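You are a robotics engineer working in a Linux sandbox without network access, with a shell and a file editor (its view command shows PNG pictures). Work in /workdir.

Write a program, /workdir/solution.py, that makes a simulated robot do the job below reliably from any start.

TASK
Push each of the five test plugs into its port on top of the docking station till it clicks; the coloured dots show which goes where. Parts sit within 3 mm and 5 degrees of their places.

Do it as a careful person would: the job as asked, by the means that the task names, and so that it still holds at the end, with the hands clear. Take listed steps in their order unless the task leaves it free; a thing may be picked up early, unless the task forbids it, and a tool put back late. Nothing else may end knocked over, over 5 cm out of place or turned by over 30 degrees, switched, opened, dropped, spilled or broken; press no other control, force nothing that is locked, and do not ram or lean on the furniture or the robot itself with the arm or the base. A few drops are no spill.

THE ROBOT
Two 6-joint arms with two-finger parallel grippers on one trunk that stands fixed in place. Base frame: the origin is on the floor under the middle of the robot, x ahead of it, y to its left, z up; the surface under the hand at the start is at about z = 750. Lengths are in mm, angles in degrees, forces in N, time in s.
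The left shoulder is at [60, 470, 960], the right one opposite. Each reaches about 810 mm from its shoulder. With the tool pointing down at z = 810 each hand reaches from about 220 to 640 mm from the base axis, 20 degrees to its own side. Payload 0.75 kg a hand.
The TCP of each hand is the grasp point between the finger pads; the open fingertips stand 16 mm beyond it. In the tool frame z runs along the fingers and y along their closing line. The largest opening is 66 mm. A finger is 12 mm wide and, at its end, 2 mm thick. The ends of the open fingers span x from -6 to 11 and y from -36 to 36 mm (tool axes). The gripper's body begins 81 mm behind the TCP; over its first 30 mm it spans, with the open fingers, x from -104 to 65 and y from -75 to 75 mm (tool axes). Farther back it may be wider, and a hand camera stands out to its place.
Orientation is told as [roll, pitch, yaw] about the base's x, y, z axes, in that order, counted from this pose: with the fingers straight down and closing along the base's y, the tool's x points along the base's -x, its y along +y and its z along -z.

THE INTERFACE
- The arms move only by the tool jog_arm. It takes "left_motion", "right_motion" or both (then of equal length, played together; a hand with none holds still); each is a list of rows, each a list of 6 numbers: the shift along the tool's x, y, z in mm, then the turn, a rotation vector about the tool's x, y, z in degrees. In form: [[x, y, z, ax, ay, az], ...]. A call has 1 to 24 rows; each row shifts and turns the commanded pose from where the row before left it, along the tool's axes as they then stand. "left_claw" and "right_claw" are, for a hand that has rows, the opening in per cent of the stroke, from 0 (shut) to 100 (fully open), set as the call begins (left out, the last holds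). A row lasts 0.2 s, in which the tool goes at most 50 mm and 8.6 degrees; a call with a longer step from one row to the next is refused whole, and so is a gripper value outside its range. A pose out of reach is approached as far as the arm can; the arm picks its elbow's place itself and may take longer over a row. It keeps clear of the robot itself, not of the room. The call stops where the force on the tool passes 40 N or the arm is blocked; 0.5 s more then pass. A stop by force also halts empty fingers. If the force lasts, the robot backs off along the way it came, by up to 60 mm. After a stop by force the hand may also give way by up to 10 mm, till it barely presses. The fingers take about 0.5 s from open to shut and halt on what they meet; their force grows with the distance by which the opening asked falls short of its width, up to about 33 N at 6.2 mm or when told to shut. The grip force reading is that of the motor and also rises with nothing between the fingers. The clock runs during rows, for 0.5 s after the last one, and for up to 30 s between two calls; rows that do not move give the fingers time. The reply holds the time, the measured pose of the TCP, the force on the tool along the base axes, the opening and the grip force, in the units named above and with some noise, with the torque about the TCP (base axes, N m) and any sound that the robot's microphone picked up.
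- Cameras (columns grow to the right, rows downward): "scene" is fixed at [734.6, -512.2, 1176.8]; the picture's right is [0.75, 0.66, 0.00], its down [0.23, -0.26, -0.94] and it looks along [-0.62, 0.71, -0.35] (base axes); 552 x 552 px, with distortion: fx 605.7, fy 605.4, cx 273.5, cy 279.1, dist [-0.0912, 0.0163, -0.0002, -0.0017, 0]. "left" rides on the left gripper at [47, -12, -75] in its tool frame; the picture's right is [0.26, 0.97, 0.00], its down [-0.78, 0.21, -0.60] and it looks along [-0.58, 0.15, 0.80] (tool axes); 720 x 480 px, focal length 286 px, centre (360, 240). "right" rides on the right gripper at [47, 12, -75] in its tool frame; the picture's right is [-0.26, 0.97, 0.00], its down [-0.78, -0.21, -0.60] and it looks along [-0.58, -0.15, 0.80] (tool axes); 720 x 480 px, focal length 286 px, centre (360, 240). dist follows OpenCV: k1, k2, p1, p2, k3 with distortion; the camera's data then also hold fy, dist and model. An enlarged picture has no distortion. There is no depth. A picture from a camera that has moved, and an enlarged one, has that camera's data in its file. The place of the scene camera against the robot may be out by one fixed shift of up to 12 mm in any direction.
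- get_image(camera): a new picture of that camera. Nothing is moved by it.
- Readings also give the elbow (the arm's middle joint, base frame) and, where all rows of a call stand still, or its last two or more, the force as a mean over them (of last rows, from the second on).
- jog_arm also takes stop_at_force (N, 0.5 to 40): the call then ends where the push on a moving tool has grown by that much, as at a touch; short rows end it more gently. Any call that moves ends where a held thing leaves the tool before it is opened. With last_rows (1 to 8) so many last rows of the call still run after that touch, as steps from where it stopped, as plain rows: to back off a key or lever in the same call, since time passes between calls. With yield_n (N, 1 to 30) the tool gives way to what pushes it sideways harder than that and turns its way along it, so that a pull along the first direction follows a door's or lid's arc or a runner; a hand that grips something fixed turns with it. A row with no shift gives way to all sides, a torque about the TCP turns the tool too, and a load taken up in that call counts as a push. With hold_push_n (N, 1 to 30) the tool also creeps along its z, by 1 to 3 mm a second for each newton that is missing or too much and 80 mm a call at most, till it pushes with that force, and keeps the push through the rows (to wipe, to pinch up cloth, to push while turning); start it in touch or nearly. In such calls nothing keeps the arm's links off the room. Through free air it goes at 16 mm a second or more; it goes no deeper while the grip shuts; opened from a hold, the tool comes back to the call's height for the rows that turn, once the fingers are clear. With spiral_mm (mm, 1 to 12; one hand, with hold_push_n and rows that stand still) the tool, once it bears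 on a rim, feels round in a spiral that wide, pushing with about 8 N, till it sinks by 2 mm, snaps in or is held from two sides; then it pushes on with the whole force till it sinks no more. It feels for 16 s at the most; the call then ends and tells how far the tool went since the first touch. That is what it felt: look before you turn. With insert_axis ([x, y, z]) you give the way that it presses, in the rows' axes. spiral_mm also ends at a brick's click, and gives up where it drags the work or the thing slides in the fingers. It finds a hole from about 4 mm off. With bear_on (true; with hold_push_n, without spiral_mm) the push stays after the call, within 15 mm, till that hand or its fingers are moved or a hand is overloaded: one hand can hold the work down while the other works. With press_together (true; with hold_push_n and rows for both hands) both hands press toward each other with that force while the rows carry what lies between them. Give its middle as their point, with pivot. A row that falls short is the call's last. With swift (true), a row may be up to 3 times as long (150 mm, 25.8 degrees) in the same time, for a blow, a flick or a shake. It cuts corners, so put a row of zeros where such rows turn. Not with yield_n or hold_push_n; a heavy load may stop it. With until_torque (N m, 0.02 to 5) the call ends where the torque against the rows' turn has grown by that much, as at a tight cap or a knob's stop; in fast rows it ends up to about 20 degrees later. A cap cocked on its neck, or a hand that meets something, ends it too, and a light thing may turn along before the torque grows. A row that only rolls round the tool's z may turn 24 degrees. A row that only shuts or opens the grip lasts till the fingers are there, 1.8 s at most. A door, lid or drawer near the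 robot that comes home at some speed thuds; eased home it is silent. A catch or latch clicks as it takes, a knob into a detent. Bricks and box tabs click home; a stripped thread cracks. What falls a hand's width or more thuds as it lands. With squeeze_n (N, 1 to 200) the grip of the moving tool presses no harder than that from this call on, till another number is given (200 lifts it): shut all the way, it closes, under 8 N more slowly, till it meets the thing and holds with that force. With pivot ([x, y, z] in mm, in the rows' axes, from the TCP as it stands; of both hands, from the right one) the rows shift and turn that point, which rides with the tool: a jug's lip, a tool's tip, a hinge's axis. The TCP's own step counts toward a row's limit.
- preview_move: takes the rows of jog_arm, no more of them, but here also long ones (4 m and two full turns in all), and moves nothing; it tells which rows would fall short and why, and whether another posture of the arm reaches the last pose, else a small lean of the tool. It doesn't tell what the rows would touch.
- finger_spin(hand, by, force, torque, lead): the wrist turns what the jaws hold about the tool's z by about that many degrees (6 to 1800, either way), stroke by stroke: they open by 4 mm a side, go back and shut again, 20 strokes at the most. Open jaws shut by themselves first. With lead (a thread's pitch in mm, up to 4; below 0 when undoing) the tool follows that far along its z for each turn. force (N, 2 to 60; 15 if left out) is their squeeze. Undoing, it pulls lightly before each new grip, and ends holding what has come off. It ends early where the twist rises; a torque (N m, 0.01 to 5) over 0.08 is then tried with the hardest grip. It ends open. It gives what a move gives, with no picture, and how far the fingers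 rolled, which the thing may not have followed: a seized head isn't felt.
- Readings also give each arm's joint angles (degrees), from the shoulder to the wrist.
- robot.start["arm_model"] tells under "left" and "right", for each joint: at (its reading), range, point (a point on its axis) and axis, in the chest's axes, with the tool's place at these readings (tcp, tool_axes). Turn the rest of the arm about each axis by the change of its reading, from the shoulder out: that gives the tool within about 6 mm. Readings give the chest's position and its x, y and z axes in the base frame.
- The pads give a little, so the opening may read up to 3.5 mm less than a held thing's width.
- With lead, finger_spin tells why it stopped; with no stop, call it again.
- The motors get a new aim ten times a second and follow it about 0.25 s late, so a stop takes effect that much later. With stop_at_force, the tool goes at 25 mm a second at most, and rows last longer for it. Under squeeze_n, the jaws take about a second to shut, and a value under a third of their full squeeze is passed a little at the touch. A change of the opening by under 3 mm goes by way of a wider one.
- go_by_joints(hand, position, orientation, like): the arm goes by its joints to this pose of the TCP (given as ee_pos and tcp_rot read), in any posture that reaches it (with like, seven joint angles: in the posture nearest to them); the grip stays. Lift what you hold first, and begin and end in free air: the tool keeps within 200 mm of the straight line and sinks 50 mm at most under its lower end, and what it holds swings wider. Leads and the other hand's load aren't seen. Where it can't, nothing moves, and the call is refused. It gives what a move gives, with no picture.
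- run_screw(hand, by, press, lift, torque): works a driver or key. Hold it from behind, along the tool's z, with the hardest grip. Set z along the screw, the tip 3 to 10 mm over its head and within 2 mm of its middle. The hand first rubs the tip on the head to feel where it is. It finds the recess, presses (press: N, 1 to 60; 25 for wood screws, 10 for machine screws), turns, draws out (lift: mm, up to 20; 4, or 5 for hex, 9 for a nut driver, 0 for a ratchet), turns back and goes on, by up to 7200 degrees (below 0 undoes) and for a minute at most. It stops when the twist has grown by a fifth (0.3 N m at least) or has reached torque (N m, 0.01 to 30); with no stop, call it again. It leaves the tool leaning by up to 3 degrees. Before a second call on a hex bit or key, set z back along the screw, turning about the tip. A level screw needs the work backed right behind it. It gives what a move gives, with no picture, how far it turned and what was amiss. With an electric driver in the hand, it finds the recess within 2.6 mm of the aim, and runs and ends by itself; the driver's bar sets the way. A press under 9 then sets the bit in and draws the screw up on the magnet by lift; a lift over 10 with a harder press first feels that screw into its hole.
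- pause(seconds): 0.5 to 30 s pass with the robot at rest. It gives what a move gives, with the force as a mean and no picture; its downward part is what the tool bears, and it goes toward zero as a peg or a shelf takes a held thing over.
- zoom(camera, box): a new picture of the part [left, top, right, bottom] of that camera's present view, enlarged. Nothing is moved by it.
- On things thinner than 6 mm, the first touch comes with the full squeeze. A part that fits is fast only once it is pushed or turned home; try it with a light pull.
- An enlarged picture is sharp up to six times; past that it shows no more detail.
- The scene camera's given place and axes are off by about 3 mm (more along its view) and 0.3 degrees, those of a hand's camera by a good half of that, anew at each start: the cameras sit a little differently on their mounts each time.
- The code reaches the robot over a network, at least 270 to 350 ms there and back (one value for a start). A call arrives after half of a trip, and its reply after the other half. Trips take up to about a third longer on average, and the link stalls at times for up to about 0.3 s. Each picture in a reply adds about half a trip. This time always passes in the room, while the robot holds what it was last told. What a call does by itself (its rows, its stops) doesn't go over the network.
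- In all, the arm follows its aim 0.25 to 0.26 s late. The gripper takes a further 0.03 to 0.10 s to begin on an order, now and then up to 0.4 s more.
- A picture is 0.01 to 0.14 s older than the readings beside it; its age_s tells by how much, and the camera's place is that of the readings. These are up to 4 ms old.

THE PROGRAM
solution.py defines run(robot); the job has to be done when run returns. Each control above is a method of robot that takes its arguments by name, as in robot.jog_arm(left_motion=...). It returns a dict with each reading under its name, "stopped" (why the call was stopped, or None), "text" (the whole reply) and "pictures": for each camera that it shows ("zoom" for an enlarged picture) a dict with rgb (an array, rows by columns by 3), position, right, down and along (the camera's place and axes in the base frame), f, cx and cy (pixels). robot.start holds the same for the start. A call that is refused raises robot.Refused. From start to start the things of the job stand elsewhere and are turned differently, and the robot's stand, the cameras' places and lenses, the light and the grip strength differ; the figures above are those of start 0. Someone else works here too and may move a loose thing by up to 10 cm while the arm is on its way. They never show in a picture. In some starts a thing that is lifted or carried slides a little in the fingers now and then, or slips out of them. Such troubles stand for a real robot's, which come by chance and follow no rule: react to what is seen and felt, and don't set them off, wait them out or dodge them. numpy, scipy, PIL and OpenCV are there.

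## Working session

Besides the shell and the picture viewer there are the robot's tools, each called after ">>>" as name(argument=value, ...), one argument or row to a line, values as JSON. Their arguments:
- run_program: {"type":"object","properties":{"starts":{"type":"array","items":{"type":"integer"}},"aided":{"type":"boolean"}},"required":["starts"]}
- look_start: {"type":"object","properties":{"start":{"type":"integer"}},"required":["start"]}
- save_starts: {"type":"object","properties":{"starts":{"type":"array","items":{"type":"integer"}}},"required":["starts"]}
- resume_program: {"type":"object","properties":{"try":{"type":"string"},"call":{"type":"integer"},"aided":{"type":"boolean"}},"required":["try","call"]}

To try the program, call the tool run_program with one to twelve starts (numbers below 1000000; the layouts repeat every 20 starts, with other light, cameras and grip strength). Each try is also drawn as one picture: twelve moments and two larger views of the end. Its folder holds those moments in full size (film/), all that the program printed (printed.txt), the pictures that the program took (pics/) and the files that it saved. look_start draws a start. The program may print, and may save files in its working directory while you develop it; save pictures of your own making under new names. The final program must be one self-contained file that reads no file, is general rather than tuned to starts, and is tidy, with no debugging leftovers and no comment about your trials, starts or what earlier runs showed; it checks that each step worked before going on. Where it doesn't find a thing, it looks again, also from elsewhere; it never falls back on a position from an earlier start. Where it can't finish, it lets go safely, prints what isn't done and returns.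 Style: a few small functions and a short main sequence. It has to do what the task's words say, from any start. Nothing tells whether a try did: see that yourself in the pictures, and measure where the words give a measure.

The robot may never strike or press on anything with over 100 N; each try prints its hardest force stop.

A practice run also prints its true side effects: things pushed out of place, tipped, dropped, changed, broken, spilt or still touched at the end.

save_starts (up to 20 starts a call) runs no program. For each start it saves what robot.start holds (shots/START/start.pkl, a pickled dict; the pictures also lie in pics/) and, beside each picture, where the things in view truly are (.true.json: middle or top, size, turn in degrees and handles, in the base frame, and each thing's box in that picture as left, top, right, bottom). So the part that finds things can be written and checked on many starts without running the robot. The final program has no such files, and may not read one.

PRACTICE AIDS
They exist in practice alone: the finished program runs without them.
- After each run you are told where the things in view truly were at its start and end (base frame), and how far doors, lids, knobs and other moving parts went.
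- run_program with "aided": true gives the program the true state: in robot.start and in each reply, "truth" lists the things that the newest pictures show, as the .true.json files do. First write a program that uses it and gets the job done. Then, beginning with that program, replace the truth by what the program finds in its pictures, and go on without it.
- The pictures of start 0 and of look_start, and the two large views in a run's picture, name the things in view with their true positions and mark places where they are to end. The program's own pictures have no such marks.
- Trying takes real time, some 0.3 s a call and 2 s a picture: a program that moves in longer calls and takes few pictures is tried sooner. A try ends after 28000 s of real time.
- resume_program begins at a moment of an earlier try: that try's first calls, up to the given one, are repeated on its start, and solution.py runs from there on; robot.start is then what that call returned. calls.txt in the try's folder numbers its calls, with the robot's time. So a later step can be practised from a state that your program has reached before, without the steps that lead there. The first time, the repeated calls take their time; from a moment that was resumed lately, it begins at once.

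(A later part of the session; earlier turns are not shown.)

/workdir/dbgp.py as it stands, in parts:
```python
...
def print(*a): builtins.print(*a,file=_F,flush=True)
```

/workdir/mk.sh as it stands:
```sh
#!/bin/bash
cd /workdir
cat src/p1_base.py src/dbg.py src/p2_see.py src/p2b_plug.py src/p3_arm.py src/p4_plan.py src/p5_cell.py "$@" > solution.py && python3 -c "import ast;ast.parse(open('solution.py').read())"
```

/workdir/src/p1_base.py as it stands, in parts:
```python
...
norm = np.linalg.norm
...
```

```bash
cd /workdir; cat src/p4_plan.py src/p5_cell.py
```

```text
# ---------------------------------------------------------------- planning

PLATFORM = box([-418, -700, 240], [182, 700, 840])
TABLE = box([-1500, -2000, 0], [2500, 2000, TABLE_Z])
HOVER = 30.0
PAD = np.array([3.5, 0.0, 7.0])
ALL_LEANS = -130, -110, -100, -90, -70, -45, 0, 20, 45, 70, 90, 100, 110, 120, 130
# `grasp` is the tool's pose in the plug's frame; `target` is the plug's pose at the end.
Plan = namedtuple("Plan", "cost hand grasp opening target", defaults=[None] * 4)
NO_PLAN = Plan(np.inf)


def easiest(plans):
    return min(plans, key=lambda plan: plan.cost, default=NO_PLAN)


def room(tool, opening, boxes):
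    """The clearance of the fingers from everything but the table, and that of the gripper's body."""
    fingers = np.vstack([finger(side, opening) for side in (1, -1)])
    return distances(apply(tool, fingers), boxes).min(), distances(apply(tool, BODY), boxes + [TABLE]).min()


def plug_boxes(name, pose):
    (w, t, length), (tip_w, tip_t, tip) = KINDS[name].body, KINDS[name].tip
    return [box([-w / 2, -t / 2, 0], [w / 2, t / 2, length], pose), box([-tip_w / 2, -tip_t / 2, -tip], [tip_w / 2, tip_t / 2, 0], pose)]


def dock_boxes(dock):
    return [box([-15, -125, -86], [15, 125, 0], dock), box([-45, -85, -86], [45, 85, -82], dock),
            box([-21, -76, -86], [21, 76, -50], dock)]


def rack_boxes(rack):
    return [box([-100, -26, 0], [100, 26, 6], rack), box([-97, -12, 0], [97, 12, RACK_HEIGHT], rack)]


def port_pose(dock, name):
    """Where the plug is when it is home."""
    return dock @ shift(y=KINDS[name].port_y) @ spin(z=90)


def strain(hand, tool, opening, boxes):
    """How awkward it is to work at this pose of the tool; infinite if it cannot be done."""
    stretch = max(hand.chain.stretch(tool), hand.chain.stretch(shift(z=HOVER) @ tool) - 2)
    if stretch > MAX_STRETCH:
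        return np.inf
    q = hand.joints_for(tool)
    margin = min(*(q - hand.chain.limits[:, 0] - 9), *(hand.chain.limits[:, 1] - q - 7), q[4] - 14, 115 - abs(q[3]))
    if margin < 0:
        return np.inf
    fingers, body = room(tool, opening, boxes)
    if fingers < 0.5 or body < 4 or (stretch > 585 and min(room(hand.raised(tool, tool[2, 3] + 70), opening, boxes)) < 3):
        return np.inf
    cramped = max(7 - fingers, 0) ** 2 / 5 + max(25 - body, 0) ** 2 / 60 + 3 * max(8 - body, 0)
    return cramped + (max(stretch - 570, 0) / 12) ** 2 + max(14 - margin, 0) / 4


def headroom(name, pose, grasp, width):
    """How far the fingertips are above the plug's underside."""
    ends = apply(pose @ grasp, [[x, y, 16] for x in (-1, 10.5) for y in (-width / 2 - 3, width / 2 + 3)])
    return ends[:, 2].min() - underside(name, pose)


def off_table(name, pose, grasp, width):
    """The grasp of a plug at this pose, drawn back until the fingertips clear the table."""
    return inv(pose) @ shift(z=max(0.8 - headroom(name, pose, grasp, width), 0)) @ pose @ grasp


def from_above(tool):
    return abs(tool[2, 1]) < 0.4 and tool[2, 2] < -0.5


def squared(name, grasp):
    """What becomes of a grasp as the pads turn the plug flat and centre it; and the width held."""
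    (w, t, length), tip = KINDS[name].body, KINDS[name].tip[2]
    line, pad = grasp[:3, 1], apply(grasp, PAD)
    k = abs(line).argmax()
    normal = unit(line * [1, 1, 0]) if name == "white" and k < 2 else np.eye(3)[k] * np.sign(line[k])
    pad -= normal * ((pad - UP * (length - tip) / 2) @ normal)
    R = turn(np.degrees(np.arccos(min(line @ normal, 1))) * unit(np.cross(line, normal))) @ grasp[:3, :3]
    return frame(R, pad) @ shift(*-PAD), (w, t, length + tip)[k]


def grasps(name, pose, leans, skews=((0, 0),), holds=(10,)):
    """Grasps with the opening that they need. The tool leans from the plug's axis about its closing line,
    towards its camera if the lean is positive; it may be skewed across and about that axis; it holds the plug
    so far from its back."""
    for side, lean, (across, about), hold in itertools.product((0, 90, 180, 270), leans, skews, holds):
        grasp = shift(z=KINDS[name].body[2] - hold) @ spin(z=side + about) @ spin(x=across) @ spin(y=-lean) @ frame(DOWN) @ shift(*-PAD)
        square, width = squared(name, grasp)
        if from_above(pose @ grasp):
            width += 0.35 * abs(across) * (across != 90) + 0.15 * abs(about)
            yield off_table(name, pose, square if across == 90 else grasp, width), width


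def flimsiness(name, grasp):
    """Counts against grasps that are askew, hold little of the plug, or hold it by its ends."""
    square, width = squared(name, grasp)
    askew = norm(gap(grasp, square)[:3])
    return askew / 8 + (6 if width > KINDS[name].body[2] else (norm(apply(square, PAD)[:2]) / 4) ** 2)


def steady_poses(name):
    """The ways in which the plug can be left on the table."""
    (w, t, length), tip = KINDS[name].body, KINDS[name].tip[2]
    flat = [shift(z=t / 2) @ spin(x=a) for a in (90, -90)] + [shift(z=w / 2) @ spin(y=a) for a in (90, -90)]
    rests = [rest @ shift(z=(tip - length) / 2) for rest in flat] + [shift(z=tip)] * (name == "green")
    return [shift(z=TABLE_Z) @ rest for rest in rests]


class Planner:
    """Finds the easiest next move for one plug: into its port, or to a spot from where that can be done."""

    def __init__(self, hands, name, dock, boxes, spots, failed):
        """`failed`: the poses of the tool in which taking the plug has not worked."""
        self.hands, self.name, self.dock, self.boxes, self.spots, self.failed = hands, name, dock, boxes, spots, failed
        self.ports, self.onward = {}, {}

    def takes(self, pose, choices, spares=((20, 0), (13, 0), (8, 0))):
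        """`spares`: by how much the fingers open wider than they must, and how far off the middle they come down."""
        for (grasp, width), hand in itertools.product(choices, self.hands):
            plan = easiest(Plan(strain(hand, pose @ grasp @ shift(y=off), width + spare, self.boxes) + (20 - spare + 2 * abs(off)) / 4,
                                hand, grasp @ shift(y=off), width + spare) for spare, off in spares)
            if plan.cost < np.inf:
                yield plan._replace(cost=plan.cost + 4 * sum(norm(gap(pose @ grasp, tool)[:3]) < 25 for tool in self.failed))

    def into_port(self, plan):
        key = plan.hand, tuple(plan.grasp.round(1).ravel())
        if key not in self.ports:
            lean = np.degrees(np.arctan2(-plan.grasp[2, 0], -plan.grasp[2, 2]))
            extra = ((lean - 18) / 22) ** 2 + flimsiness(self.name, plan.grasp) if -25 < lean < 68 else np.inf
            opening = squared(self.name, plan.grasp)[1] + 10
            targets = [port_pose(self.dock, self.name) @ spin(z=a) for a in range(0, 360, 15 if self.name == "white" else 180)]
            self.ports[key] = easiest(Plan(extra + strain(plan.hand, T @ plan.grasp, opening, self.boxes), target=T) for T in targets)
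        return plan._replace(cost=plan.cost + self.ports[key].cost, target=self.ports[key].target)

    def direct(self, pose, leans=(-10, 0, 10, 20, 30, 38, 45, 50, 55), **options):
        return easiest(map(self.into_port, self.takes(pose, grasps(self.name, pose, leans), **options)))

    def aside(self, plan, best=NO_PLAN):
        """The plan completed with where to set the plug down, unless `best` is as good."""
        square, width = squared(self.name, plan.grasp)
        for i, rest in enumerate(steady_poses(self.name)):
            held = off_table(self.name, rest, square, width)
            grasp = plan.grasp @ inv(square) @ held
            base = plan.cost + flimsiness(self.name, grasp) + 3
            yaws = range(0, 360, 15 if lying(rest) else 45) if from_above(rest @ held) else ()
            for spot, yaw in itertools.product(self.spots, yaws):
                target, key = shift(*spot) @ spin(z=yaw) @ rest, (i, *spot, yaw)
                if base + self.onward.get(key, 0) < best.cost - 0.3:
                    cost = base + strain(plan.hand, target @ held, width + 14, self.boxes)
                    if cost < best.cost and key not in self.onward:
                        self.onward[key] = self.direct(target, (50,) if lying(rest) else (20,), spares=((20, 0),)).cost
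                    if cost + self.onward.get(key, 0) < best.cost:
                        best = plan._replace(cost=cost + self.onward[key], grasp=grasp, target=target)
        return best

    def relay(self, pose):
        best, skews = NO_PLAN, [(90, 0), *itertools.product((0, 25, -25), (0, 12, -12, 22, -22))]
        plain = self.takes(pose, grasps(self.name, pose, ALL_LEANS))
        tricky = self.takes(pose, grasps(self.name, pose, ALL_LEANS, skews, (10, 20)), ((20, 0), (9, 0), (20, 8), (20, -8)))
        for plans in (plain, tricky) if lying(pose) else (plain,):
            for plan in sorted(plans, key=lambda plan: plan.cost + flimsiness(self.name, plan.grasp))[:12]:
                best = self.aside(plan, best)
            if best.cost < 16:
                break
        return best

    def plan(self, pose):
        plan = self.direct(pose)
        return plan if plan.cost < 12 else easiest([plan, self.relay(pose)])

    def difficulty(self, pose):
        """A quick estimate of what it costs to get the plug home."""
        direct = self.direct(pose, (-10, 10, 30, 45, 55), spares=((20, 0), (11, 0))).cost
        if direct < 12:
            return direct
        take = easiest(self.takes(pose, grasps(self.name, pose, ALL_LEANS, holds=(10, 20)), ((14, 0),))).cost
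        slanted = itertools.product(self.hands, grasps(self.name, shift(z=TRAVEL_Z), (50,)))
        port = easiest(self.into_port(Plan(0, hand, grasp)) for hand, (grasp, _) in slanted).cost
        return min(direct, 8 + min(take, 20) + min(port, 20))


# ---------------------------------------------------------------- the work place

# From where the table is searched: the hand, and its place from the dock.
LOOKOUTS = [(0, -100, 230), (0, 50, 230), (1, 60, 30), (1, -100, 30), (0, 140, 150), (0, -100, 380), (0, 80, 380),
            (1, 140, -50), (1, -100, -80), (1, 0, 170), (0, -20, 90), (1, -10, -60)]
LIKELY, SURE = 0.62, 0.9


def bearing(vector):
    return np.degrees(np.arctan2(vector[1], vector[0]))


def viewpoint(hand, point, away, swivel=0.0, lean=0.0):
    """A pose from which the tool points at the point from `away` mm, leaning out as far as it must."""
    outward = spin(z=bearing(point - hand.chain.shoulder))
    for lean in np.arange(lean, 65, 5):
        pose = shift(*point) @ outward @ spin(y=-lean) @ spin(z=swivel) @ frame(DOWN) @ shift(z=-away)
        if hand.chain.stretch(pose) < 585:
            break
    return pose


def side_view(point, direction, away=230):
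    """A pose from which the camera looks at the point in this direction, and only a little from above."""
    return shift(*point) @ spin(z=direction) @ spin(y=28) @ shift(x=-away) @ spin(y=-57) @ frame(DOWN)


def on_table(dock):
    """The dock's pose, made level and put at its known height."""
    return shift(*dock[:2, 3], TABLE_Z + DOCK_HEIGHT) @ spin(z=rotvec(dock)[2])


def level_grid(dock, xs, ys, z):
    x, y = np.meshgrid(np.arange(*xs), np.arange(*ys))
    return apply(dock, np.stack([x, y, np.full(x.shape, z - dock[2, 3])], -1))


class Cell:
    """The two hands and what is known of the things on the table."""

    def __init__(self, robot):
        self.hands = self.left, self.right = Hand(robot, "left"), Hand(robot, "right")
        self.dock = self.rack = None
        self.plugs = {}                     # their poses, as far as they are known
        self.seated, self.clicked = set(), set()
        self.failed = {name: [] for name in KINDS}
        self.spots = np.zeros((0, 3))       # places to set a plug down, ringed by points that must be table
        self.table = False                  # which of those points have been seen to be so

    def solids(self, home=()):
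        """The boxes that make up each known thing, as things are or as they will be with some more plugs home."""
        solids = {name: plug_boxes(name, port_pose(self.dock, name) if name in {*home, *self.seated} else pose)
                  for name, pose in self.plugs.items()}
        for name, boxes, pose in ("dock", dock_boxes, self.dock), ("rack", rack_boxes, self.rack):
            if pose is not None:
                solids[name] = boxes(pose)
        return solids

    def obstacles(self, name, home=()):
        return [PLATFORM, *(part for other, boxes in self.solids(home).items() if other != name for part in boxes)]

    def screened(self, view):
        for name, boxes in self.solids().items():
            view.screen(name, map(corners, boxes))
        for hand in self.hands:
            view.screen(hand, finger_tips(hand.pose, hand.width))
        return view

    def look(self, hand, at=None, span=None):
        """A picture that knows what may be in its way."""
        view = self.screened(hand.look(at, span))
        _T.update(dock=self.dock, plugs=dict(self.plugs)); keep(hand, view)  #D
        return view

    def other(self, hand):
        return self.left if hand is self.right else self.right

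    def park(self, hand):
        rest = shift(330, hand.side * 400, 1020) @ spin(z=-hand.side * 15) @ frame(DOWN)
        if norm(gap(rest, hand.pose)) > 50:
            hand.swing(rest)

    def travel(self, hand, goal):
        self.park(self.other(hand))
        hand.swing(goal)

    def watch(self, hand, name, descent):
        """Brings the other hand to where it sees the plug at its port, across the line of sight of this hand,
        which is to come down by so much. Returns the hands that see it."""
        watcher, port = self.other(hand), port_pose(self.dock, name)
        tools = [hand.pose, shift(z=-descent) @ hand.pose]
        boxes = [part for tool in tools for part in body_boxes(tool)]
        hulls = [ConvexHull(part) for part in [*map(corners, boxes), *finger_tips(tools[1], hand.width)]]
        marks = apply(port, np.vstack([circle(8) * 6 + UP * z for z in (0, 5, 10, 15)]))
        shape, choices = np.vstack([BODY, finger(1, STROKE), finger(-1, STROKE)]), []
        for turned, away in itertools.product(range(-40, 41, 10), (220, 270)):
            direction = bearing(port[:3, 3] - watcher.chain.shoulder) + turned
            pose = side_view(port[:3, 3], direction, away)
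            cost = strain(watcher, pose, STROKE, self.obstacles(name)) + abs(turned) / 20 + away / 100
            if abs(direction) < 72 and cost < np.inf and distances(apply(pose, shape), boxes).min() > 45:
                across = abs(np.sin(np.radians(direction - bearing(-hand.pose[:3, 0]))))
                hidden = blocked(apply(pose, watcher.mount[:3, 3]), marks, hulls).mean()
                choices.append((cost - 20 * across * (1 - hidden), pose))
                trace('      watch', direction, away, cost, across, hidden)  #D
        if choices:
            if watcher.width < STROKE - 3:
                watcher.grip(STROKE, 1)
            watcher.swing(min(choices, key=lambda choice: choice[0])[1])
        return [hand, watcher] if choices else [hand]

    def spy_dock(self):
        """Finds roughly where the dock is."""
        for hand, y in (self.right, -120), (self.right, -250), (self.right, 0), (self.left, 150), (self.left, 0):
            self.travel(hand, viewpoint(hand, np.array([400, y, TABLE_Z + DOCK_HEIGHT]), 170, hand.side * 45))
            found = find_dock(self.look(hand), shift(400, -120, TABLE_Z + DOCK_HEIGHT), 400)
            if found:
                return on_table(found[0])
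        raise Failed("the docking station was not found")

    def learn_dock(self):
        """Finds the dock and calibrates both arms by looking at it from several sides; tells whether
        the views agree."""
        self.dock, sightings, misfit = self.spy_dock(), [], 0.0
        for hand, (y, swivel, lean) in itertools.product((self.right, self.left), [(0, 50, 0), (30, 0, 30), (-20, 80, 20)]):
            point = apply(self.dock, [0, -y * hand.side + 25 * (hand is self.left), 0])
            self.travel(hand, viewpoint(hand, point, 105, hand.side * swivel, lean))
            tag('dock')  #D
            view = self.look(hand)
            found = find_dock(view, self.dock, 70)
            trace('dock', hand.name, found and gap(found[0], self.dock))  #D
            if found:
                sightings.append(sighting(hand, view, *found))
                self.dock, misfit = calibrate(self.hands, sightings, self.dock)
        self.spots = level_grid(self.dock, (-105, 150, 27), (-80, 400, 32), TABLE_Z).reshape(-1, 3)
        return len(sightings) >= 5 and misfit < 40

    def note(self, name, pose):
        """Records where the plug is and, if it stands in the rack, where that is."""
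        self.plugs[name] = pose
        slotted = [n for n in RACK_SLOTS if n in self.plugs and not lying(self.plugs[n]) and self.plugs[n][2, 3] < TABLE_Z + 40]
        if name in slotted:
            along = pose[:3, 0] * np.sign(pose[0, 0])
            if len(slotted) == 2:
                pair = (self.plugs["red"] - self.plugs["blue"])[:3, 3] / (RACK_SLOTS["red"] - RACK_SLOTS["blue"])
                along = pair if norm(pair - along) < 0.25 else along
            self.rack = shift(*pose[:3, 3]) @ spin(z=bearing(along)) @ shift(-RACK_SLOTS[name], 0, -RACK_HEIGHT)
            trace('rack', self.rack[:3, 3], rotvec(self.rack))  #D

    def scan(self, hand, x, y, on_dock, doubted=np.zeros(3)):
        """Looks down from above this place for the plugs whose places are not known. At the doubted point,
        only a sure sight counts."""
        self.travel(hand, shift(x, y, 1030) @ frame(DOWN))
        if hand.width < STROKE - 3:
            hand.grip(STROKE)
        tag('scan')  #D
        view = self.look(hand)
        rings = self.spots[:, None] + np.vstack([circle(20) * r for r in (12, 28, 45)])
        self.table |= wooden(view, rings.reshape(-1, 3)).reshape(rings.shape[:2])
        floors = [(TABLE_Z, (-170, 230, 2), (-170, 500, 2))] + [(self.dock[2, 3], (-40, 40, 2), (-150, 150, 2))] * on_dock
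        for name, (floor, xs, ys) in itertools.product(KINDS, floors):
            grid = level_grid(self.dock, xs, ys, floor + KINDS[name].body[1])
            for point in likely_places(self.screened(view), name, grid, floor) if name not in self.plugs else ():
                tag('far ' + name)  #D
                score, pose = find_plug(self.look(hand, point, 90), name, point, floor, 20)
                if score > (SURE if norm(point - doubted) < 16 else LIKELY):
                    self.note(name, pose)
                    tell(name)  #D
                    break

    def survey(self, least):
        """Looks over the table from at least so many places, and until all plugs are found."""
        for count, (i, x, y) in enumerate(LOOKOUTS):
            if count < least or len(self.plugs) < len(KINDS):
                self.scan(self.hands[i], *apply(self.dock, [x, y, 0])[:2], count >= least)

    def seek(self, name, near):
        """Forgets where a plug was and looks for it, beginning near this point. A poor sight of it at
        that very point counts only if it shows nowhere else."""
        hand = min(self.hands, key=lambda hand: norm(hand.chain.shoulder - near))
        places = [(self.hands[i], *apply(self.dock, [x, y, 0])[:2]) for i, x, y in LOOKOUTS]
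        places.sort(key=lambda place: norm(near[:2] - place[1:] - [50, 0]))
        places.insert(0, (hand, max(near[0] - 60, 260), near[1]))
        self.plugs.pop(name, None)
        for count, place in enumerate(places + places[:3]):
            if name not in self.plugs:
                self.scan(*place, True, near * (count < len(places)))

    def planner(self, name, home=()):
        boxes = self.obstacles(name, home)
        free = (np.mean(self.table, 1) > 0.93) & (distances(self.spots, boxes) > 31)
        return Planner(self.hands, name, self.dock, boxes, self.spots[free, :2], self.failed[name])

    def best_order(self):
        """The order in which the plugs that are left hinder each other least."""
        @functools.cache
        def difficulty(name, home):
            return self.planner(name, home).difficulty(self.plugs[name])

        orders = itertools.permutations(name for name in KINDS if name in self.plugs and name not in self.seated)
        return min(orders, key=lambda order: sum(difficulty(name, frozenset(order[:i])) for i, name in enumerate(order)))
```

```bash
cd /workdir; cat src/p6_job.py
```

```text
# ---------------------------------------------------------------- taking a plug

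SHOWN = 0.5


def sight_plug(cell, name, plan):
    """Brings the open fingers over the plug and measures it from there."""
    hand, known = plan.hand, cell.plugs[name]
    hand.grip(plan.opening, 1)
    cell.travel(hand, shift(z=HOVER) @ known @ plan.grasp)
    middle = body_middle(name, known)
    floor = TABLE_Z if middle[2] < cell.dock[2, 3] else cell.dock[2, 3]
    tag('near ' + name)  #D
    score, pose = find_plug(cell.look(hand, middle, 80), name, middle, floor, 15, known)
    tell(name)  #D
    if score < LIKELY:
        cell.seek(name, middle)
        raise Failed("it did not show where it had been")
    cell.note(name, nearest_twin(name, pose, known))
    change = gap(cell.plugs[name], known)
    trace('   change', change)  #D
    if norm(change[:3]) > 10 or norm(change[3:]) > 12:
        raise Failed("it lies otherwise than it seemed")
    return cell.plugs[name]


def take(cell, name, plan):
    """Picks the plug up."""
    hand, width = plan.hand, squared(name, plan.grasp)[1]
    cell.failed[name].append(cell.plugs[name] @ plan.grasp)
    pose = sight_plug(cell, name, plan)
    hand.settle(shift(z=22) @ pose @ plan.grasp, PAD, 2)
    hand.line(shift(z=7) @ pose @ plan.grasp, pace=5)
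    tag('between ' + name)  #D
    share, closer = refit_plug([cell.look(hand, body_middle(name, pose), 70)], name, pose, (1, 1, 4, 3, 3, 1.5))
    pose = closer if share > SHOWN else pose
    touching = headroom(name, pose, plan.grasp, width) < 2.5
    hand.settle(shift(z=-2 * touching) @ pose @ plan.grasp, PAD, 2, 2 + 4 * touching)
    grasp = inv(pose) @ hand.pose
    trace('   grasp off', inv(plan.grasp)[:3, :3] @ gap(grasp, plan.grasp)[3:], 'headroom', headroom(name, pose, grasp, width))  #D
    hand.grip(width + 5)
    hand.grip(0, 4)
    if abs(hand.width + 1.5 - width) > 2.7:
        hand.grip(plan.opening)
        hand.line(shift(z=HOVER) @ hand.pose, pace=5)
        raise Failed("the fingers did not close on it squarely")
    hand.held = inv(squared(name, grasp)[0])
    hand.line(shift(z=HOVER) @ hand.pose, pace=5)
    tag('held ' + name)  #D
    look_at_held(cell, hand, name)
    cell.failed[name].pop()


def empty(hand, name):
    return hand.width < KINDS[name].body[1] - 4


def measure_held(hand, name, views):
    """Updates how the plug sits in the fingers; tells whether the pictures show that."""
    if empty(hand, name):
        raise Failed("it slipped out of the fingers")
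    spread = (1.2, 1.2, 1.2, 2.5, 0.6, 2.5) if len(views) == 1 else (1.5, 4, 1.5, 3.5, 1.0, 3.5)
    share, pose = refit_plug(views, name, hand.pose @ hand.held, spread, hand.pose)
    for pivot in (0, 18, -18, 36, -36, 54, -54) if share < SHOWN + 0.15 else ():
        guess = hand.pose @ shift(*PAD) @ spin(y=pivot) @ shift(*-PAD) @ hand.held
        better, other = refit_plug(views, name, guess, (2, 6, 2, 6, 1.0, 6), hand.pose)
        if better - 0.12 > share:
            share, pose = better - 0.12, other
    trace('   HELD', name, share, len(views), np.kron(np.eye(2), hand.pose[:3, :3].T) @ gap(pose, hand.pose @ hand.held))  #D
    tell(name)  #D
    if share > SHOWN:
        hand.held = inv(hand.pose) @ pose
    return share > SHOWN


def look_at_held(cell, hand, name):
    measure_held(hand, name, [cell.look(hand, body_middle(name, hand.pose @ hand.held), 70)])


def release(hand, name):
    """Lets go gently, with time for the plug to come to rest between the fingers, and draws the hand up."""
    width, hand.held = squared(name, inv(hand.held))[1], None
    hand.grip(width + 4, 5)
    hand.grip(width + 11)
    hand.line(shift(z=HOVER) @ hand.pose, pace=6)


def set_down(cell, name, plan):
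    """Puts the held plug on the table."""
    hand, target = plan.hand, plan.target
    cell.travel(hand, shift(z=HOVER) @ target @ inv(hand.held))
    tag('down ' + name)  #D
    look_at_held(cell, hand, name)
    goal = target @ inv(hand.held)
    hand.line(shift(z=8) @ goal)
    hand.line(shift(z=-3 - min(headroom(name, target, inv(hand.held), hand.width), 0)) @ goal, pace=3)
    cell.plugs[name] = shift(*(hand.pose @ hand.held - target)[:2, 3]) @ target
    release(hand, name)
    tell(name)  #D


# ---------------------------------------------------------------- plugging in

def tilt(pose):
    return np.degrees(np.arccos(min(pose[2, 2], 1)))


def sight_port(cell, name, hands, plug):
    """Pictures from these hands of the port and of the plug that is at about this pose. The first hand's picture
    tells where the dock is; the others are set to agree with it. Only those are returned that show the dock."""
    views, point = [], (port_pose(cell.dock, name)[:3, 3] + body_middle(name, plug)) / 2
    for hand in hands:
        view = cell.look(hand, point, 110)
        view.screen(name, map(corners, plug_boxes(name, plug)))
        dock = refit_dock(view, cell.dock)
        if dock is not None and hand is hands[0]:
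            cell.dock = on_table(dock)
        if dock is not None:
            view.pose = cell.dock @ inv(dock) @ view.pose
            views.append(view)
    return views


class Insertion:
    """Takes the held plug into its port, watched from two sides."""

    def __init__(self, cell, name, plan):
        self.cell, self.name, self.hand, self.grasp = cell, name, plan.hand, plan.grasp
        self.seat, self.length = inv(cell.dock) @ plan.target, KINDS[name].tip[2]
        self.hands = [self.hand]

    @property
    def tip(self):
        return apply(self.hand.held, [0, 0, -self.length])

    @property
    def miss(self):
        """Where the plug's tip is from the middle of the port's mouth."""
        return apply(self.hand.pose, self.tip) - (self.cell.dock @ self.seat)[:3, 3]

    def goal(self, height):
        """The tool's pose with the plug upright and its tip so high above the mouth."""
        slid = gap(*(squared(self.name, grasp)[0] for grasp in (inv(self.hand.held), self.grasp)))
        if norm(slid[:3]) > 20 or norm(slid[3:]) > 13:
            raise Failed("it has slid in the fingers")
        return shift(z=self.length + height) @ self.cell.dock @ self.seat @ inv(self.hand.held)

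    def measure(self, what):
        tag(what + ' ' + self.name)  #D
        views = sight_port(self.cell, self.name, self.hands, self.hand.pose @ self.hand.held)
        shown = bool(views) and measure_held(self.hand, self.name, views)
        trace('   MISS', self.miss, rotvec(self.hand.pose @ self.hand.held @ inv(self.cell.dock @ self.seat)))  #D
        return shown

    def arrive(self):
        cell, hand = self.cell, self.hand
        cell.travel(hand, self.goal(36))
        tag('over ' + self.name)  #D
        if not sight_port(cell, self.name, [hand], hand.pose @ hand.held):
            before, cell.dock = cell.dock, cell.spy_dock()
            if norm(gap(cell.dock, before)) > 8:
                raise Failed("the docking station has moved")
            cell.travel(hand, self.goal(36))
        self.hands = cell.watch(hand, self.name, 36 + self.length)

    def aim(self):
        """Brings the tip just over the mouth; tells whether it is seen to be there."""
        hand = self.hand
        way = unit(hand.give(self.tip)[1] * [0.5, 0.5, 1])
        hand.settle(self.goal(15), PAD, 5, 5)
        if not self.measure('high'):
            return False
        hand.line(shift(*way / way[2] * 8) @ self.goal(0), pace=4)
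        for _ in range(3):
            hand.settle(shift(*way / way[2] * 3.5) @ self.goal(0), self.tip, 0.8)
            if not self.measure('last'):
                return False
            if norm((self.miss - way / way[2] * self.miss[2])[:2]) < 1.2 and tilt(hand.pose @ hand.held) < 2.5:
                break
        return True

    def press(self, spiral):
        """Feels for the port and pushes; tells whether the plug is in it."""
        hand = self.hand
        hand.clicked = False
        sank = hand.feel(unit(hand.give(self.tip)[1] * [0.5, 0.5, 1]), spiral)
        trace('   FELT', self.name, sank, hand.clicked, self.miss)  #D
        for force in 14, 20, 0:
            shown = self.measure('pressed')
            if hand.clicked and (not shown or tilt(hand.pose @ hand.held) < 3):
                break
            if not shown or self.miss[2] > -2.5 or norm(self.miss[:2]) > 3:
                return hand.clicked
            if force:
                hand.push(self.goal(max(self.miss[2] - 3, -self.length)), self.tip, force)
                trace('   PUSHED', self.name, force, hand.clicked, self.miss)  #D
        return True

    def run(self):
        """Tells whether the plug has been left in its port."""
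        cell, name, hand = self.cell, self.name, self.hand
        self.arrive()
        for spiral in 3, 5, 7:
            if not self.aim():
                break
            if self.press(spiral):
                cell.seated.add(name)
                cell.clicked.update([name] * hand.clicked)
                cell.park(cell.other(hand))
                release(hand, name)
                return True
        return False


def press_down(cell, name):
    """Presses on the back of a plug in its port with shut fingers, to click it home and to set it upright."""
    back, fingertip = [0, 0, KINDS[name].body[2]], np.array([9.5, 0, 16])
    top = apply(port_pose(cell.dock, name), back)
    choices = [(hand, viewpoint(hand, top, 0, swivel, 12) @ shift(*-fingertip)) for hand in cell.hands for swivel in (0, 20, -20)]
    hand, tool = min(choices, key=lambda c: strain(*c, 0, cell.obstacles(name)) + 20 * c[1][2, 2])
    hand.grip(30, 1)
    cell.travel(hand, shift(z=22) @ tool)
    tag('thumb ' + name)  #D
    views = sight_port(cell, name, cell.watch(hand, name, 22), port_pose(cell.dock, name))
    share, pose = find_in_port(cell, name, views)
    if share < SHOWN:
        return
    start, end = (shift(*apply(T, back) - top) @ tool for T in (pose, port_pose(cell.dock, name)))
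    hand.grip(0)
    hand.clicked = False
    hand.settle(shift(z=4) @ start, fingertip, 0.8)
    for force in 12, 22:
        if force == 12 or name not in cell.clicked:
            hand.push(end, fingertip, force)
            cell.clicked.update([name] * hand.clicked)
            trace('   THUMB', name, force, hand.clicked)  #D
    hand.line(shift(z=22) @ hand.pose, pace=5)
    cell.park(cell.other(hand))


def find_in_port(cell, name, views):
    if not views:
        return 0.0, None
    home = port_pose(cell.dock, name)
    share, pose = max((refit_plug(views, name, shift(z=z) @ home, (4, 4, 2, 1, 1, 2.5)) for z in (1, 5)), key=lambda fit: fit[0])
    trace('   INPORT', name, share, len(views), gap(pose, home))  #D
    tell(name)  #D
    return share, pose


def inspect(cell):
    """Measures the plugs in their ports from both sides. Forgets those that are not there, and returns those that
    still have to be pressed down."""
    middle, amiss = cell.dock[:3, 3], []
    for hand in cell.hands:
        hand.grip(STROKE, 1)
        cell.park(hand)
    for hand in cell.hands:
        hand.swing(side_view(middle, np.clip(bearing(middle - hand.chain.shoulder), -50, 50)))
    tag('inspect dock')  #D
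    found = find_dock(cell.look(cell.left, middle, 240), cell.dock, 70)
    cell.dock = on_table(found[0]) if found else cell.dock
    for name in sorted(cell.seated):
        tag('inspect ' + name)  #D
        share, pose = find_in_port(cell, name, sight_port(cell, name, cell.hands, port_pose(cell.dock, name)))
        if share < SHOWN:
            trace('NOT HOME', name)  #D
            cell.seated.remove(name)
            cell.clicked.discard(name)
            del cell.plugs[name]
        elif tilt(pose) > 3 or pose[2, 3] - cell.dock[2, 3] > 2.2 or name not in cell.clicked:
            amiss.append(name)
    return amiss


# ---------------------------------------------------------------- the job

def next_move(cell, name, stuck):
    """What to do with the plug as it now lies or is held. One that is `stuck` is only set down."""
    for hand in cell.hands:
        if hand.held is not None:
            hand.grip(0)
            if not empty(hand, name):
                planner, held = cell.planner(name), Plan(0, hand, inv(hand.held))
                plan = NO_PLAN if stuck else planner.into_port(held)
                back = held._replace(cost=1000, target=cell.plugs[name])
                return plan if plan.cost < 20 else easiest([plan, planner.aside(held), back])
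            hand.held = None
            cell.seek(name, hand.pose[:3, 3])
    for again in False, True:
        if again and name in cell.plugs:
            cell.seek(name, body_middle(name, cell.plugs[name]))
        plan = cell.planner(name).plan(cell.plugs[name]) if name in cell.plugs else NO_PLAN
        if plan.cost < np.inf:
            return plan
    return NO_PLAN


def plug_in(cell, name):
    """Gets one plug into its port, by way of the table if it has to be taken anew."""
    stuck = False
    for tries_left in range(9, -3, -1):
        try:
            plan = next_move(cell, name, stuck or tries_left <= 0)
            if plan.hand is None or (plan.hand.held is None and tries_left <= 0):
                return
            trace('PLAN', name, plan.hand.name, plan.cost, 'open', plan.opening, 'lean', np.degrees(np.arctan2(-plan.grasp[2, 0], -plan.grasp[2, 2])), plan.target[:3, 3], 'stretch', plan.hand.chain.stretch(plan.target @ plan.grasp))  #D
            if plan.hand.held is None:
                take(cell, name, plan)
            stuck = plan.target[2, 3] > cell.dock[2, 3] - 10
            if not stuck:
                set_down(cell, name, plan)
            elif Insertion(cell, name, plan).run():
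                return
        except Failed as trouble:
            print(f"The {name} plug: {trouble}.")
            trace('FAILED', name, trouble)  #D


def run(robot):
    cell = Cell(robot)
    _T['truth'] = robot.start.get('truth')  #D
    try:
        for hand in cell.hands:
            hand.find_fingers()
        if not any(cell.learn_dock() for _ in range(3)):
            raise Failed("the docking station could not be measured")
        for lookouts in 4, 0, 0, 0:
            cell.survey(lookouts)
            for name in cell.best_order():
                plug_in(cell, name)
                if name in cell.seated - cell.clicked:
                    press_down(cell, name)
            amiss = inspect(cell)
            for name in amiss:
                press_down(cell, name)
            if len(cell.seated) == len(KINDS) and not amiss:
                break
        for hand in cell.hands:
            cell.park(hand)
    except (Failed, robot.Refused) as trouble:
        print(f"Stopped: {trouble}.")
    missing = [name for name in KINDS if name not in cell.clicked]
    print("Not plugged in: " + ", ".join(missing) if missing else "All five plugs clicked home.")
```

```bash
cd /workdir; cat sm.py ld.py lv.py ed.py; ls runs | tail -5; ./mk.sh src/p6_job.py; wc solution.py
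```

```text
"""compact summary of runs: sm.py run... ; -v for more"""
import sys,re,numpy as np
v='-v' in sys.argv
def nums(s): return [float(x) for x in re.findall(r'-?\d+\.?\d*(?:e-?\d+)?',s)]
for run in [a for a in sys.argv[1:] if a!='-v']:
    print('#####',run, open(f'runs/{run}/printed.txt').read().strip().replace('\n',' | ')[-400:])
    L=open(f'runs/{run}/dbg.txt').read().splitlines(); tag=''; out=[]; view=0; cal=''; nm=0
    for l in L:
        t=l[:6].strip(); b=l[7:].strip()
        if b.startswith('=='): tag=b[3:]
        elif b.startswith('[view'): view=int(b.split()[1])
        elif b.startswith('calibrated'): cal=b[b.index('cost'):]
        elif b.startswith('fingers'): out.append('fing%s'%b.split()[2])
        elif b.startswith('dock') and 'None' in b: out.append('NODOCK v%d'%view)
        elif b.startswith('PLAN'):
            w=b.split(); out.append((cal+' ' if cal else '')+'\n%s %s %s c%.0f lean%.0f z%.0f str%.0f:'%(t,w[1].upper(),w[2][0],float(w[3]),float(w[7]),nums(b[b.index('['):])[2],float(w[-1]))); cal=''
        elif b.startswith('find'):
            w=b.split(); sc=float(w[2])
            if tag.startswith('near') or sc<0.8 or v: out.append('%s(v%d %.2f)'%(tag if tag.startswith('far') else 'near',view,sc))
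        elif b.startswith('change'):
            n=nums(b); out.append('d%.0f°%.0fmm'%(np.linalg.norm(n[:3]),np.linalg.norm(n[3:])))
        elif b.startswith('refit'):
            w=b.split(); n=nums(b[b.index('['):])
            out.append('%s%s%.2f'%(tag[:3],'_'+w[1][0] if tag=='inspect' else '',float(w[2]))+('(z%.0f)'%n[5] if tag=='inspect' else '(v%d %.0f°%.0fmm)'%(view,np.linalg.norm(n[:3]),np.linalg.norm(n[3:])) if float(w[2])<.55 or np.linalg.norm(n[:3])>5 or np.linalg.norm(n[3:])>3.5 else ''))
        elif b.startswith('port'):
            n=nums(b[b.rindex('['):]); out.append('port%s(%.0f)'%(b.split()[1],np.linalg.norm(n[3:5])))
        elif b.startswith('grasp off'): out.append('off'+str([round(x) for x in nums(b)[:3]]).replace(' ',''))
        elif b.startswith('TRUTH') and tag.startswith(('last','pressed')):
            n=nums(b)
            if len(n)>=8:
                py=dict(red=88,yellow=44,green=0,blue=-44,white=-88)[tag.split()[1]]
                out.append('%s<%d,%d,%d t%d>'%(tag[0].upper(),n[0]-n[-3],n[1]-n[-2]-py,n[2],n[4]))
        elif b.startswith('FELT'): w=b.split(); out.append('FELT %s%s %s'%(w[2][0],w[3][0],[round(x) for x in nums(b[b.index('['):])[:3]]))
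        elif b.startswith('PUSHED'): w=b.split(); out.append('PUSH%s %s %s'%(w[2],w[3][0],[round(x) for x in nums(b[b.index('['):])[:3]]))
        elif b.startswith(('FAILED','NOT HOME')): out.append('**'+b[:110]+'**')
        elif b.startswith('follow'):
            n=nums(b[b.index('['):])
            if np.linalg.norm(n[:3])>7: out.append('!err%s'%[round(x) for x in n[:3]])
        elif b.startswith('jog'):
            if 'out of reach' in b: out.append('!reach')
            m=re.search(r'heard: ([^|]*)',b)
            if m and 'snap' not in m.group(1): out.append('~'+m.group(1).strip()+'@'+t)
    print(' '.join(out))
import pickle,json,time,glob
exec(''.join(open(f'src/{p}.py').read() for p in ('p1_base','p2_see','p2b_plug','p3_arm','p4_plan','p5_cell','p6_job')))
from lv import lv
from mont import mont
np.set_printoptions(precision=2, suppress=True, linewidth=200)
def trace(*a): pass
def tag(*a): pass
def tell(*a): pass
def getview(run,n):
    d=lv(run,n); v=View(d['picture'],d['pose'])
    if 'screens' in d:
        for k,parts in d['screens'].items(): v.screen(k if isinstance(k,str) else str(k),parts)
    else: v.screen('f',finger_tips(d['tool'],d['width']))
    return d,v
def draw(view,name,pose,e=None,crop=True,im=None):
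    im=(255*(view.rgb[...,::-1]/255)**.7).astype(np.uint8).copy() if im is None else im
    for core,g,c in ((body_core(name),ROUNDING,(255,0,255)),(tip_core(name),0,(255,255,0))):
        uv=view.project(outline(view,apply(pose,core),g)[0])
        if e is None: cv2.polylines(im,[np.round(uv*16).astype(np.int32)],True,c,1,cv2.LINE_AA,4)
    if e is not None:
        for p,ok in zip(view.project(e.points+e.normals*np.where(abs(e.miss)<99,e.miss,0)[:,None]),abs(e.miss*e.scale)):
            cv2.circle(im,tuple(np.round(p*16).astype(int)),14,(0,255,0) if ok<1.5 else (0,0,255) if ok<99 else (255,0,255),-1,cv2.LINE_AA,4)
    if crop:
        uv=view.project(apply(pose,np.vstack([body_core(name),tip_core(name)]))); c=(uv.min(0)+uv.max(0))/2; r=np.ptp(uv,axis=0).max()*.7+8
        x0,y0=np.clip(c-r,0,[700,460]).astype(int); x1,y1=np.maximum(c+r,[x0+10,y0+10]).astype(int); im=im[y0:y1,x0:x1]
    return im
def views(run,tags):
    for n in range(len(glob.glob(f'runs/{run}/view*'))):
        d=pickle.load(open(f'runs/{run}/view{n:03d}.pkl','rb'))
        if d['tag'].startswith(tags): yield (n,*getview(run,n))
import pickle,cv2,numpy as np,sys
from mont import mont
def lv(run,n):
    d=pickle.load(open(f'runs/{run}/view{n:03d}.pkl','rb')); d['picture']['rgb']=cv2.imdecode(d['picture']['png'],1); return d
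def show(run,ns,cols=3,w=600,h=400,out='v/m.jpg'):
    ims=[]
    for n in ns:
        d=lv(run,n); im=d['picture']['rgb'][...,::-1].copy(); cv2.putText(im,f"{n} {d['tag']}",(5,25),0,.8,(0,255,255),2); ims.append(im)
    mont(ims,out,cols,w,h)
if __name__=='__main__':
    c,w,h=map(int,sys.argv[2].split(','))
    show(sys.argv[1],[int(a) for a in sys.argv[3:]],c,w,h)
def sub(p, *pairs):
    s=open(p).read()
    for a,b in pairs:
        assert s.count(a)==1,(p,a,s.count(a))
        s=s.replace(a,b)
    open(p,'w').write(s)
def cut(p, start, end, new):
    s=open(p).read(); a=s.index(start); b=s.index(end,a) if end else len(s)
    open(p,'w').write(s[:a]+new+s[b:])
014_start15
014_start16
014_start18
014_start3
015_start15
 1649 10254 79633 solution.py
```

>>> run_program(
  starts=[11],
  aided=true,
)

```text
start 11: the program ran to its end; ended at 1259 s after 546 calls; force stops 2, the hardest at 47 N; side effects: none; picture: runs/016_start11/film.png
truly, at the start (base frame, mm): red usb test plug middle [534.0, 83.0, 784.0], turned -5.0 degrees; yellow video test plug middle [346.0, 92.0, 768.0], turned -82.0 degrees; green network test plug middle [439.0, 180.0, 771.0], turned -134.0 degrees; blue charging test plug middle [455.0, 90.0, 783.0], turned -5.0 degrees; white audio test plug middle [533.0, 200.0, 755.0], turned -89.0 degrees; docking station middle [460.0, -95.0, 797.0], turned -90.0 degrees; test plug rack middle [494.0, 86.0, 761.0], turned -5.0 degrees
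truly, at the end (base frame, mm): red usb test plug middle [460.0, -9.0, 849.0], turned -92.0 degrees; yellow video test plug middle [460.0, -53.0, 846.0], turned -90.0 degrees; green network test plug middle [460.0, -97.0, 845.0], turned -89.0 degrees; blue charging test plug middle [459.0, -141.0, 848.0], turned 93.0 degrees; white audio test plug middle [460.0, -185.0, 843.0], turned 5.0 degrees; docking station middle [460.0, -97.0, 797.0], turned -90.0 degrees; test plug rack middle [494.0, 87.0, 761.0], turned -5.0 degrees
truly, parts that move: kitchen scale tare button slides from 0 (shut) to 2 (open) mm: -0 at the start, -0 to -0 on the way, -0 at the end; tools drawer slides from 0 (shut) to 380 (open) mm: 0 at the start, 0 to 0 on the way, 0 at the end; cables drawer slides from 0 (shut) to 380 (open) mm: 0 at the start, 0 to 0 on the way, 0 at the end; fume fan switch slides from 0 (shut) to 12 (open) mm: 0 at the start, 0 to 0 on the way, 0 at the end; fume fan rotor turns from 0 (shut) to 360 (open) degrees: -0 at the start, -0 to -0 on the way, -0 at the end
The blue plug: it has slid in the fingers.
The blue plug: it has slid in the fingers.
The blue plug: stopped in row 11 (right hand): the force on the tool passed its limit at 40 N (the readings are from after the stop); the commanded pose is now the measured one.
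The blue plug: it has slid in the fingers.
The blue plug: it has slid in the fingers.
The blue plug: it has slid in the fingers.
The blue plug: it has slid in the fingers.
The blue plug: the fingers did not close on it squarely.
The blue plug: it has slid in the fingers.
The blue plug: it has slid in the fingers.
All five plugs clicked home.
```

```bash
cd /workdir; cat > sm.py <<'E'
"""compact summary of runs: sm.py run... ; -v for more"""
import sys,re,numpy as np
v='-v' in sys.argv
def nums(s): return [float(x) for x in re.findall(r'-?\d+\.?\d*(?:e-?\d+)?',s)]
def vec(b): return nums(b[b.index('['):])
R=lambda n:str([round(x) for x in n]).replace(' ','')
for run in [a for a in sys.argv[1:] if a!='-v']:
    print('#####',run, open(f'runs/{run}/printed.txt').read().strip().split('\n')[-1][-200:])
    L=open(f'runs/{run}/dbg.txt').read().splitlines(); tag=''; out=[]; view=0; cal=''; nm=0
    for l in L:
        t=l[:6].strip(); b=l[7:].strip(); w=b.split()
        if b.startswith('=='):
            tag=b[3:]
            if tag=='inspect dock': out.append('\n%s INSPECT'%t)
            if tag.startswith('thumb'): out.append('\n%s %s'%(t,tag))
        elif b.startswith('[view'): view=int(w[1])
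        elif b.startswith('calibrated'): cal=b[b.index('cost'):]
        elif b.startswith('fingers'): out.append('fing%s'%w[2])
        elif b.startswith('dock') and 'None' in b: out.append('NODOCK v%d'%view)
        elif b.startswith('PLAN'):
            out.append((cal+' ' if cal else '')+'\n%s %s %s c%.0f lean%.0f z%.0f str%.0f:'%(t,w[1].upper(),w[2][0],float(w[3]),float(w[7]),vec(b)[2],float(w[-1]))); cal=''
        elif b.startswith('find'):
            sc=float(w[2])
            if tag.startswith('near') or sc<0.8 or v: out.append('%s(v%d %.2f)'%(tag if tag.startswith('far') else 'near',view,sc))
        elif b.startswith('change'):
            n=nums(b); out.append('d%.0f°%.0fmm'%(np.linalg.norm(n[:3]),np.linalg.norm(n[3:])))
        elif (b.startswith('refit') and tag.startswith('between')) or b.startswith('HELD'):
            n=vec(b); odd=float(w[2])<.65 or np.linalg.norm(n[:3])>4 or np.linalg.norm(n[3:])>3.5
            if odd or v or not tag.startswith(('between','held')): out.append('%s%s:%.2f'%(tag[:3],w[3] if w[3]!='2' and tag[:3] in('hig','las','pre') else '',float(w[2]))+('(v%d %.0f°%.0fmm)'%(view,np.linalg.norm(n[:3]),np.linalg.norm(n[3:])) if odd else ''))
        elif b.startswith('INPORT'):
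            n=vec(b); out.append('%s:%.2f/%s(v%d t%.0f z%.0f)'%(w[1][0],float(w[2]),w[3],view,np.linalg.norm(n[:2]),n[5]))
        elif b.startswith('port'):
            n=nums(b[b.rindex('['):])
            if v or int(w[1])<45 or np.linalg.norm(n[3:5])>3.5: out.append('port%s(v%d %.0f)'%(w[1],view,np.linalg.norm(n[3:5])))
        elif b.startswith('grasp off'):
            n=nums(b)[:3]
            if v or np.linalg.norm(n)>2.5: out.append('off'+R(n))
        elif b.startswith('TRUTH') and tag.startswith(('last','pressed','inspect','thumb')):
            n=nums(b)
            if len(n)>=8:
                py=dict(red=88,yellow=44,green=0,blue=-44,white=-88)[tag.split()[1]]
                out.append('<%d,%d,%d t%d>'%(n[0]-n[-3],n[1]-n[-2]-py,n[2],n[4]))
        elif b.startswith('FELT'): out.append('FELT %s%s %s'%(w[2][0],w[3][0],R(vec(b)[:3])))
        elif b.startswith('PUSHED'): out.append('PUSH%s %s %s'%(w[2],w[3][0],R(vec(b)[:3])))
        elif b.startswith('THUMB'): out.append('THUMB%s %s'%(w[2],w[3][0]))
        elif b.startswith(('FAILED','NOT HOME')): out.append('**'+b[:80]+'**')
        elif b.startswith('follow'):
            n=vec(b)
            if np.linalg.norm(n[:3])>7: out.append('!err%s'%R(n[:3]))
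        elif b.startswith('jog'):
            if 'out of reach' in b: out.append('!reach')
            m=re.search(r'heard: ([^|]*)',b)
            if m and 'snap' not in m.group(1): out.append('~'+m.group(1).strip()+'@'+t)
    print(' '.join(out),'END',t)
E
python3 sm.py 016_start11
```

```text
##### 016_start11 All five plugs clicked home.
fing76 fing63 !err[-2,-1,7] cost 4.97 6 
91.8 GREEN l c4 lean45 z836 str577: near(v18 1.23) d2°4mm hig:0.93 !err[1,-2,7] las:0.76 <1,-1,860 t2> FELT TT [0,0,-13] pre:0.80 <1,1,845 t2> !err[1,0,8] 
185.1 YELLOW l c3 lean38 z836 str563: near(v28 1.28) d1°2mm hig:0.88 port42(v34 1) las:0.82 <1,-1,858 t1> las:0.89 <1,1,859 t1> port44(v38 0) las:0.94 <2,0,859 t0> FELT TT [0,-1,-8] pre:0.85 <0,0,846 t2> 
270.8 RED l c1 lean30 z836 str552: near(v42 1.21) d3°1mm hig:0.89 port32(v48 0) las:0.87 <1,-2,860 t1> FELT TT [0,0,-9] port20(v50 0) pre1:0.82 <1,0,849 t1> 
349.7 WHITE l c14 lean-45 z756 str564: near(v52 1.12) d0°1mm hel:0.70(v54 22°9mm) dow:0.67 
405.6 WHITE r c4 lean50 z836 str451: !err[-7,-1,16] near(v56 1.20) d2°4mm port34(v59 1) port42(v60 1) hig:0.87(v61 5°1mm) las:0.89 <1,1,863 t1> FELT TT [-2,1,-15] pre:0.50(v65 4°3mm) <-1,0,843 t2> 
503.4 BLUE l c20 lean-45 z757 str450: near(v66 1.18) d1°2mm hel:0.65(v68 16°8mm) dow:0.82 
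574.8 BLUE r c11 lean55 z836 str431: near(v70 1.49) d7°6mm bet:0.83(v71 4°2mm) hel:0.63(v72 24°6mm) **FAILED blue it has slid in the fingers** 
617.3 BLUE r c12 lean77 z757 str469: dow:0.84 !err[0,2,10] !err[1,0,-9] 
636.4 BLUE r c6 lean50 z836 str436: near(v74 1.39) d4°4mm bet:0.88(v75 7°1mm) hel:0.71(v76 40°5mm) **FAILED blue it has slid in the fingers** 
669.2 BLUE r c1000 lean10 z761 str537: **FAILED blue stopped in row 11 (right hand): the force on the tool passed its lim** 
679.8 BLUE r c3 lean10 z836 str532: port44(v77 2) port37(v78 0) hig:0.72(v79 40°5mm) **FAILED blue it has slid in the fingers** 
712.9 BLUE r c11 lean49 z757 str505: dow:0.52(v80 3°1mm) 
742.6 BLUE r c6 lean50 z836 str434: near(v81 1.39) d5°3mm bet:0.82(v82 6°1mm) hel:0.68(v83 38°7mm) **FAILED blue it has slid in the fingers** 
772.4 BLUE r c16 lean88 z757 str466: dow:0.74 !err[1,1,11] !err[-1,-2,-12] 
813.5 INSPECT g:0.87/2(v87 t1 z0) <0,0,845 t1> r:0.93/2(v89 t1 z0) <0,0,849 t1> w:0.87/2(v91 t0 z-1) <0,0,843 t0> y:0.92/2(v93 t0 z1) <-1,0,846 t1> 
813.5 BLUE r c6 lean50 z836 str436: near(v94 1.45) d5°8mm bet:0.92(v95 6°1mm) hel:0.68(v96 24°5mm) **FAILED blue it has slid in the fingers** 
866.9 BLUE r c13 lean74 z757 str464: dow:0.77 !err[0,2,9] !err[0,0,-8] 
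886.1 BLUE r c6 lean50 z836 str436: near(v98 1.37) d4°5mm bet:0.88(v99 6°1mm) !err[-6,-9,-10] hel:0.61(v100 59°11mm) **FAILED blue it has slid in the fingers** 
922.8 BLUE r c1000 lean108 z761 str447: dow:0.79(v101 34°12mm) 
947.1 BLUE r c6 lean50 z836 str436: near(v102 1.50) d6°4mm bet:0.88(v103 7°1mm) **FAILED blue the fingers did not close on it squarely** 
976.0 BLUE r c10 lean50 z836 str436: near(v104 1.52) d3°6mm bet:0.68(v105 7°0mm) hel:0.56(v106 45°8mm) **FAILED blue it has slid in the fingers** 
1002.3 BLUE r c1000 lean94 z760 str429: dow:0.78 
1021.9 BLUE r c10 lean50 z836 str436: near(v108 1.48) d3°7mm bet:0.74(v109 7°1mm) hel:0.78(v110 32°8mm) **FAILED blue it has slid in the fingers** 
1051.0 BLUE r c17 lean80 z757 str547: dow:0.91 !err[1,0,8] !err[0,-2,-7] 
1102.9 INSPECT g:0.87/2(v114 t1 z0) <0,0,845 t1> r:0.93/2(v116 t1 z0) <0,0,849 t1> w:0.83/2(v118 t0 z-1) <0,0,843 t0> y:0.93/2(v120 t0 z1) <-1,0,846 t1> 
1102.9 BLUE r c8 lean50 z836 str435: near(v121 1.40) d7°5mm bet:0.88(v122 7°1mm) off[2,1,-2] hel:0.64(v123 4°3mm) hig:0.81 las:0.82 <0,1,857 t1> FELT TT [0,0,-6] port33(v129 1) pre:0.69 <-1,0,848 t1> 
1232.7 INSPECT b:0.82/2(v133 t1 z2) <-1,0,848 t1> g:0.87/2(v135 t1 z0) <0,0,845 t0> r:0.94/2(v137 t1 z0) <0,0,849 t1> w:0.87/2(v139 t0 z-1) <0,0,843 t0> y:0.92/2(v141 t0 z1) <0,0,846 t0> END 1259.2
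```

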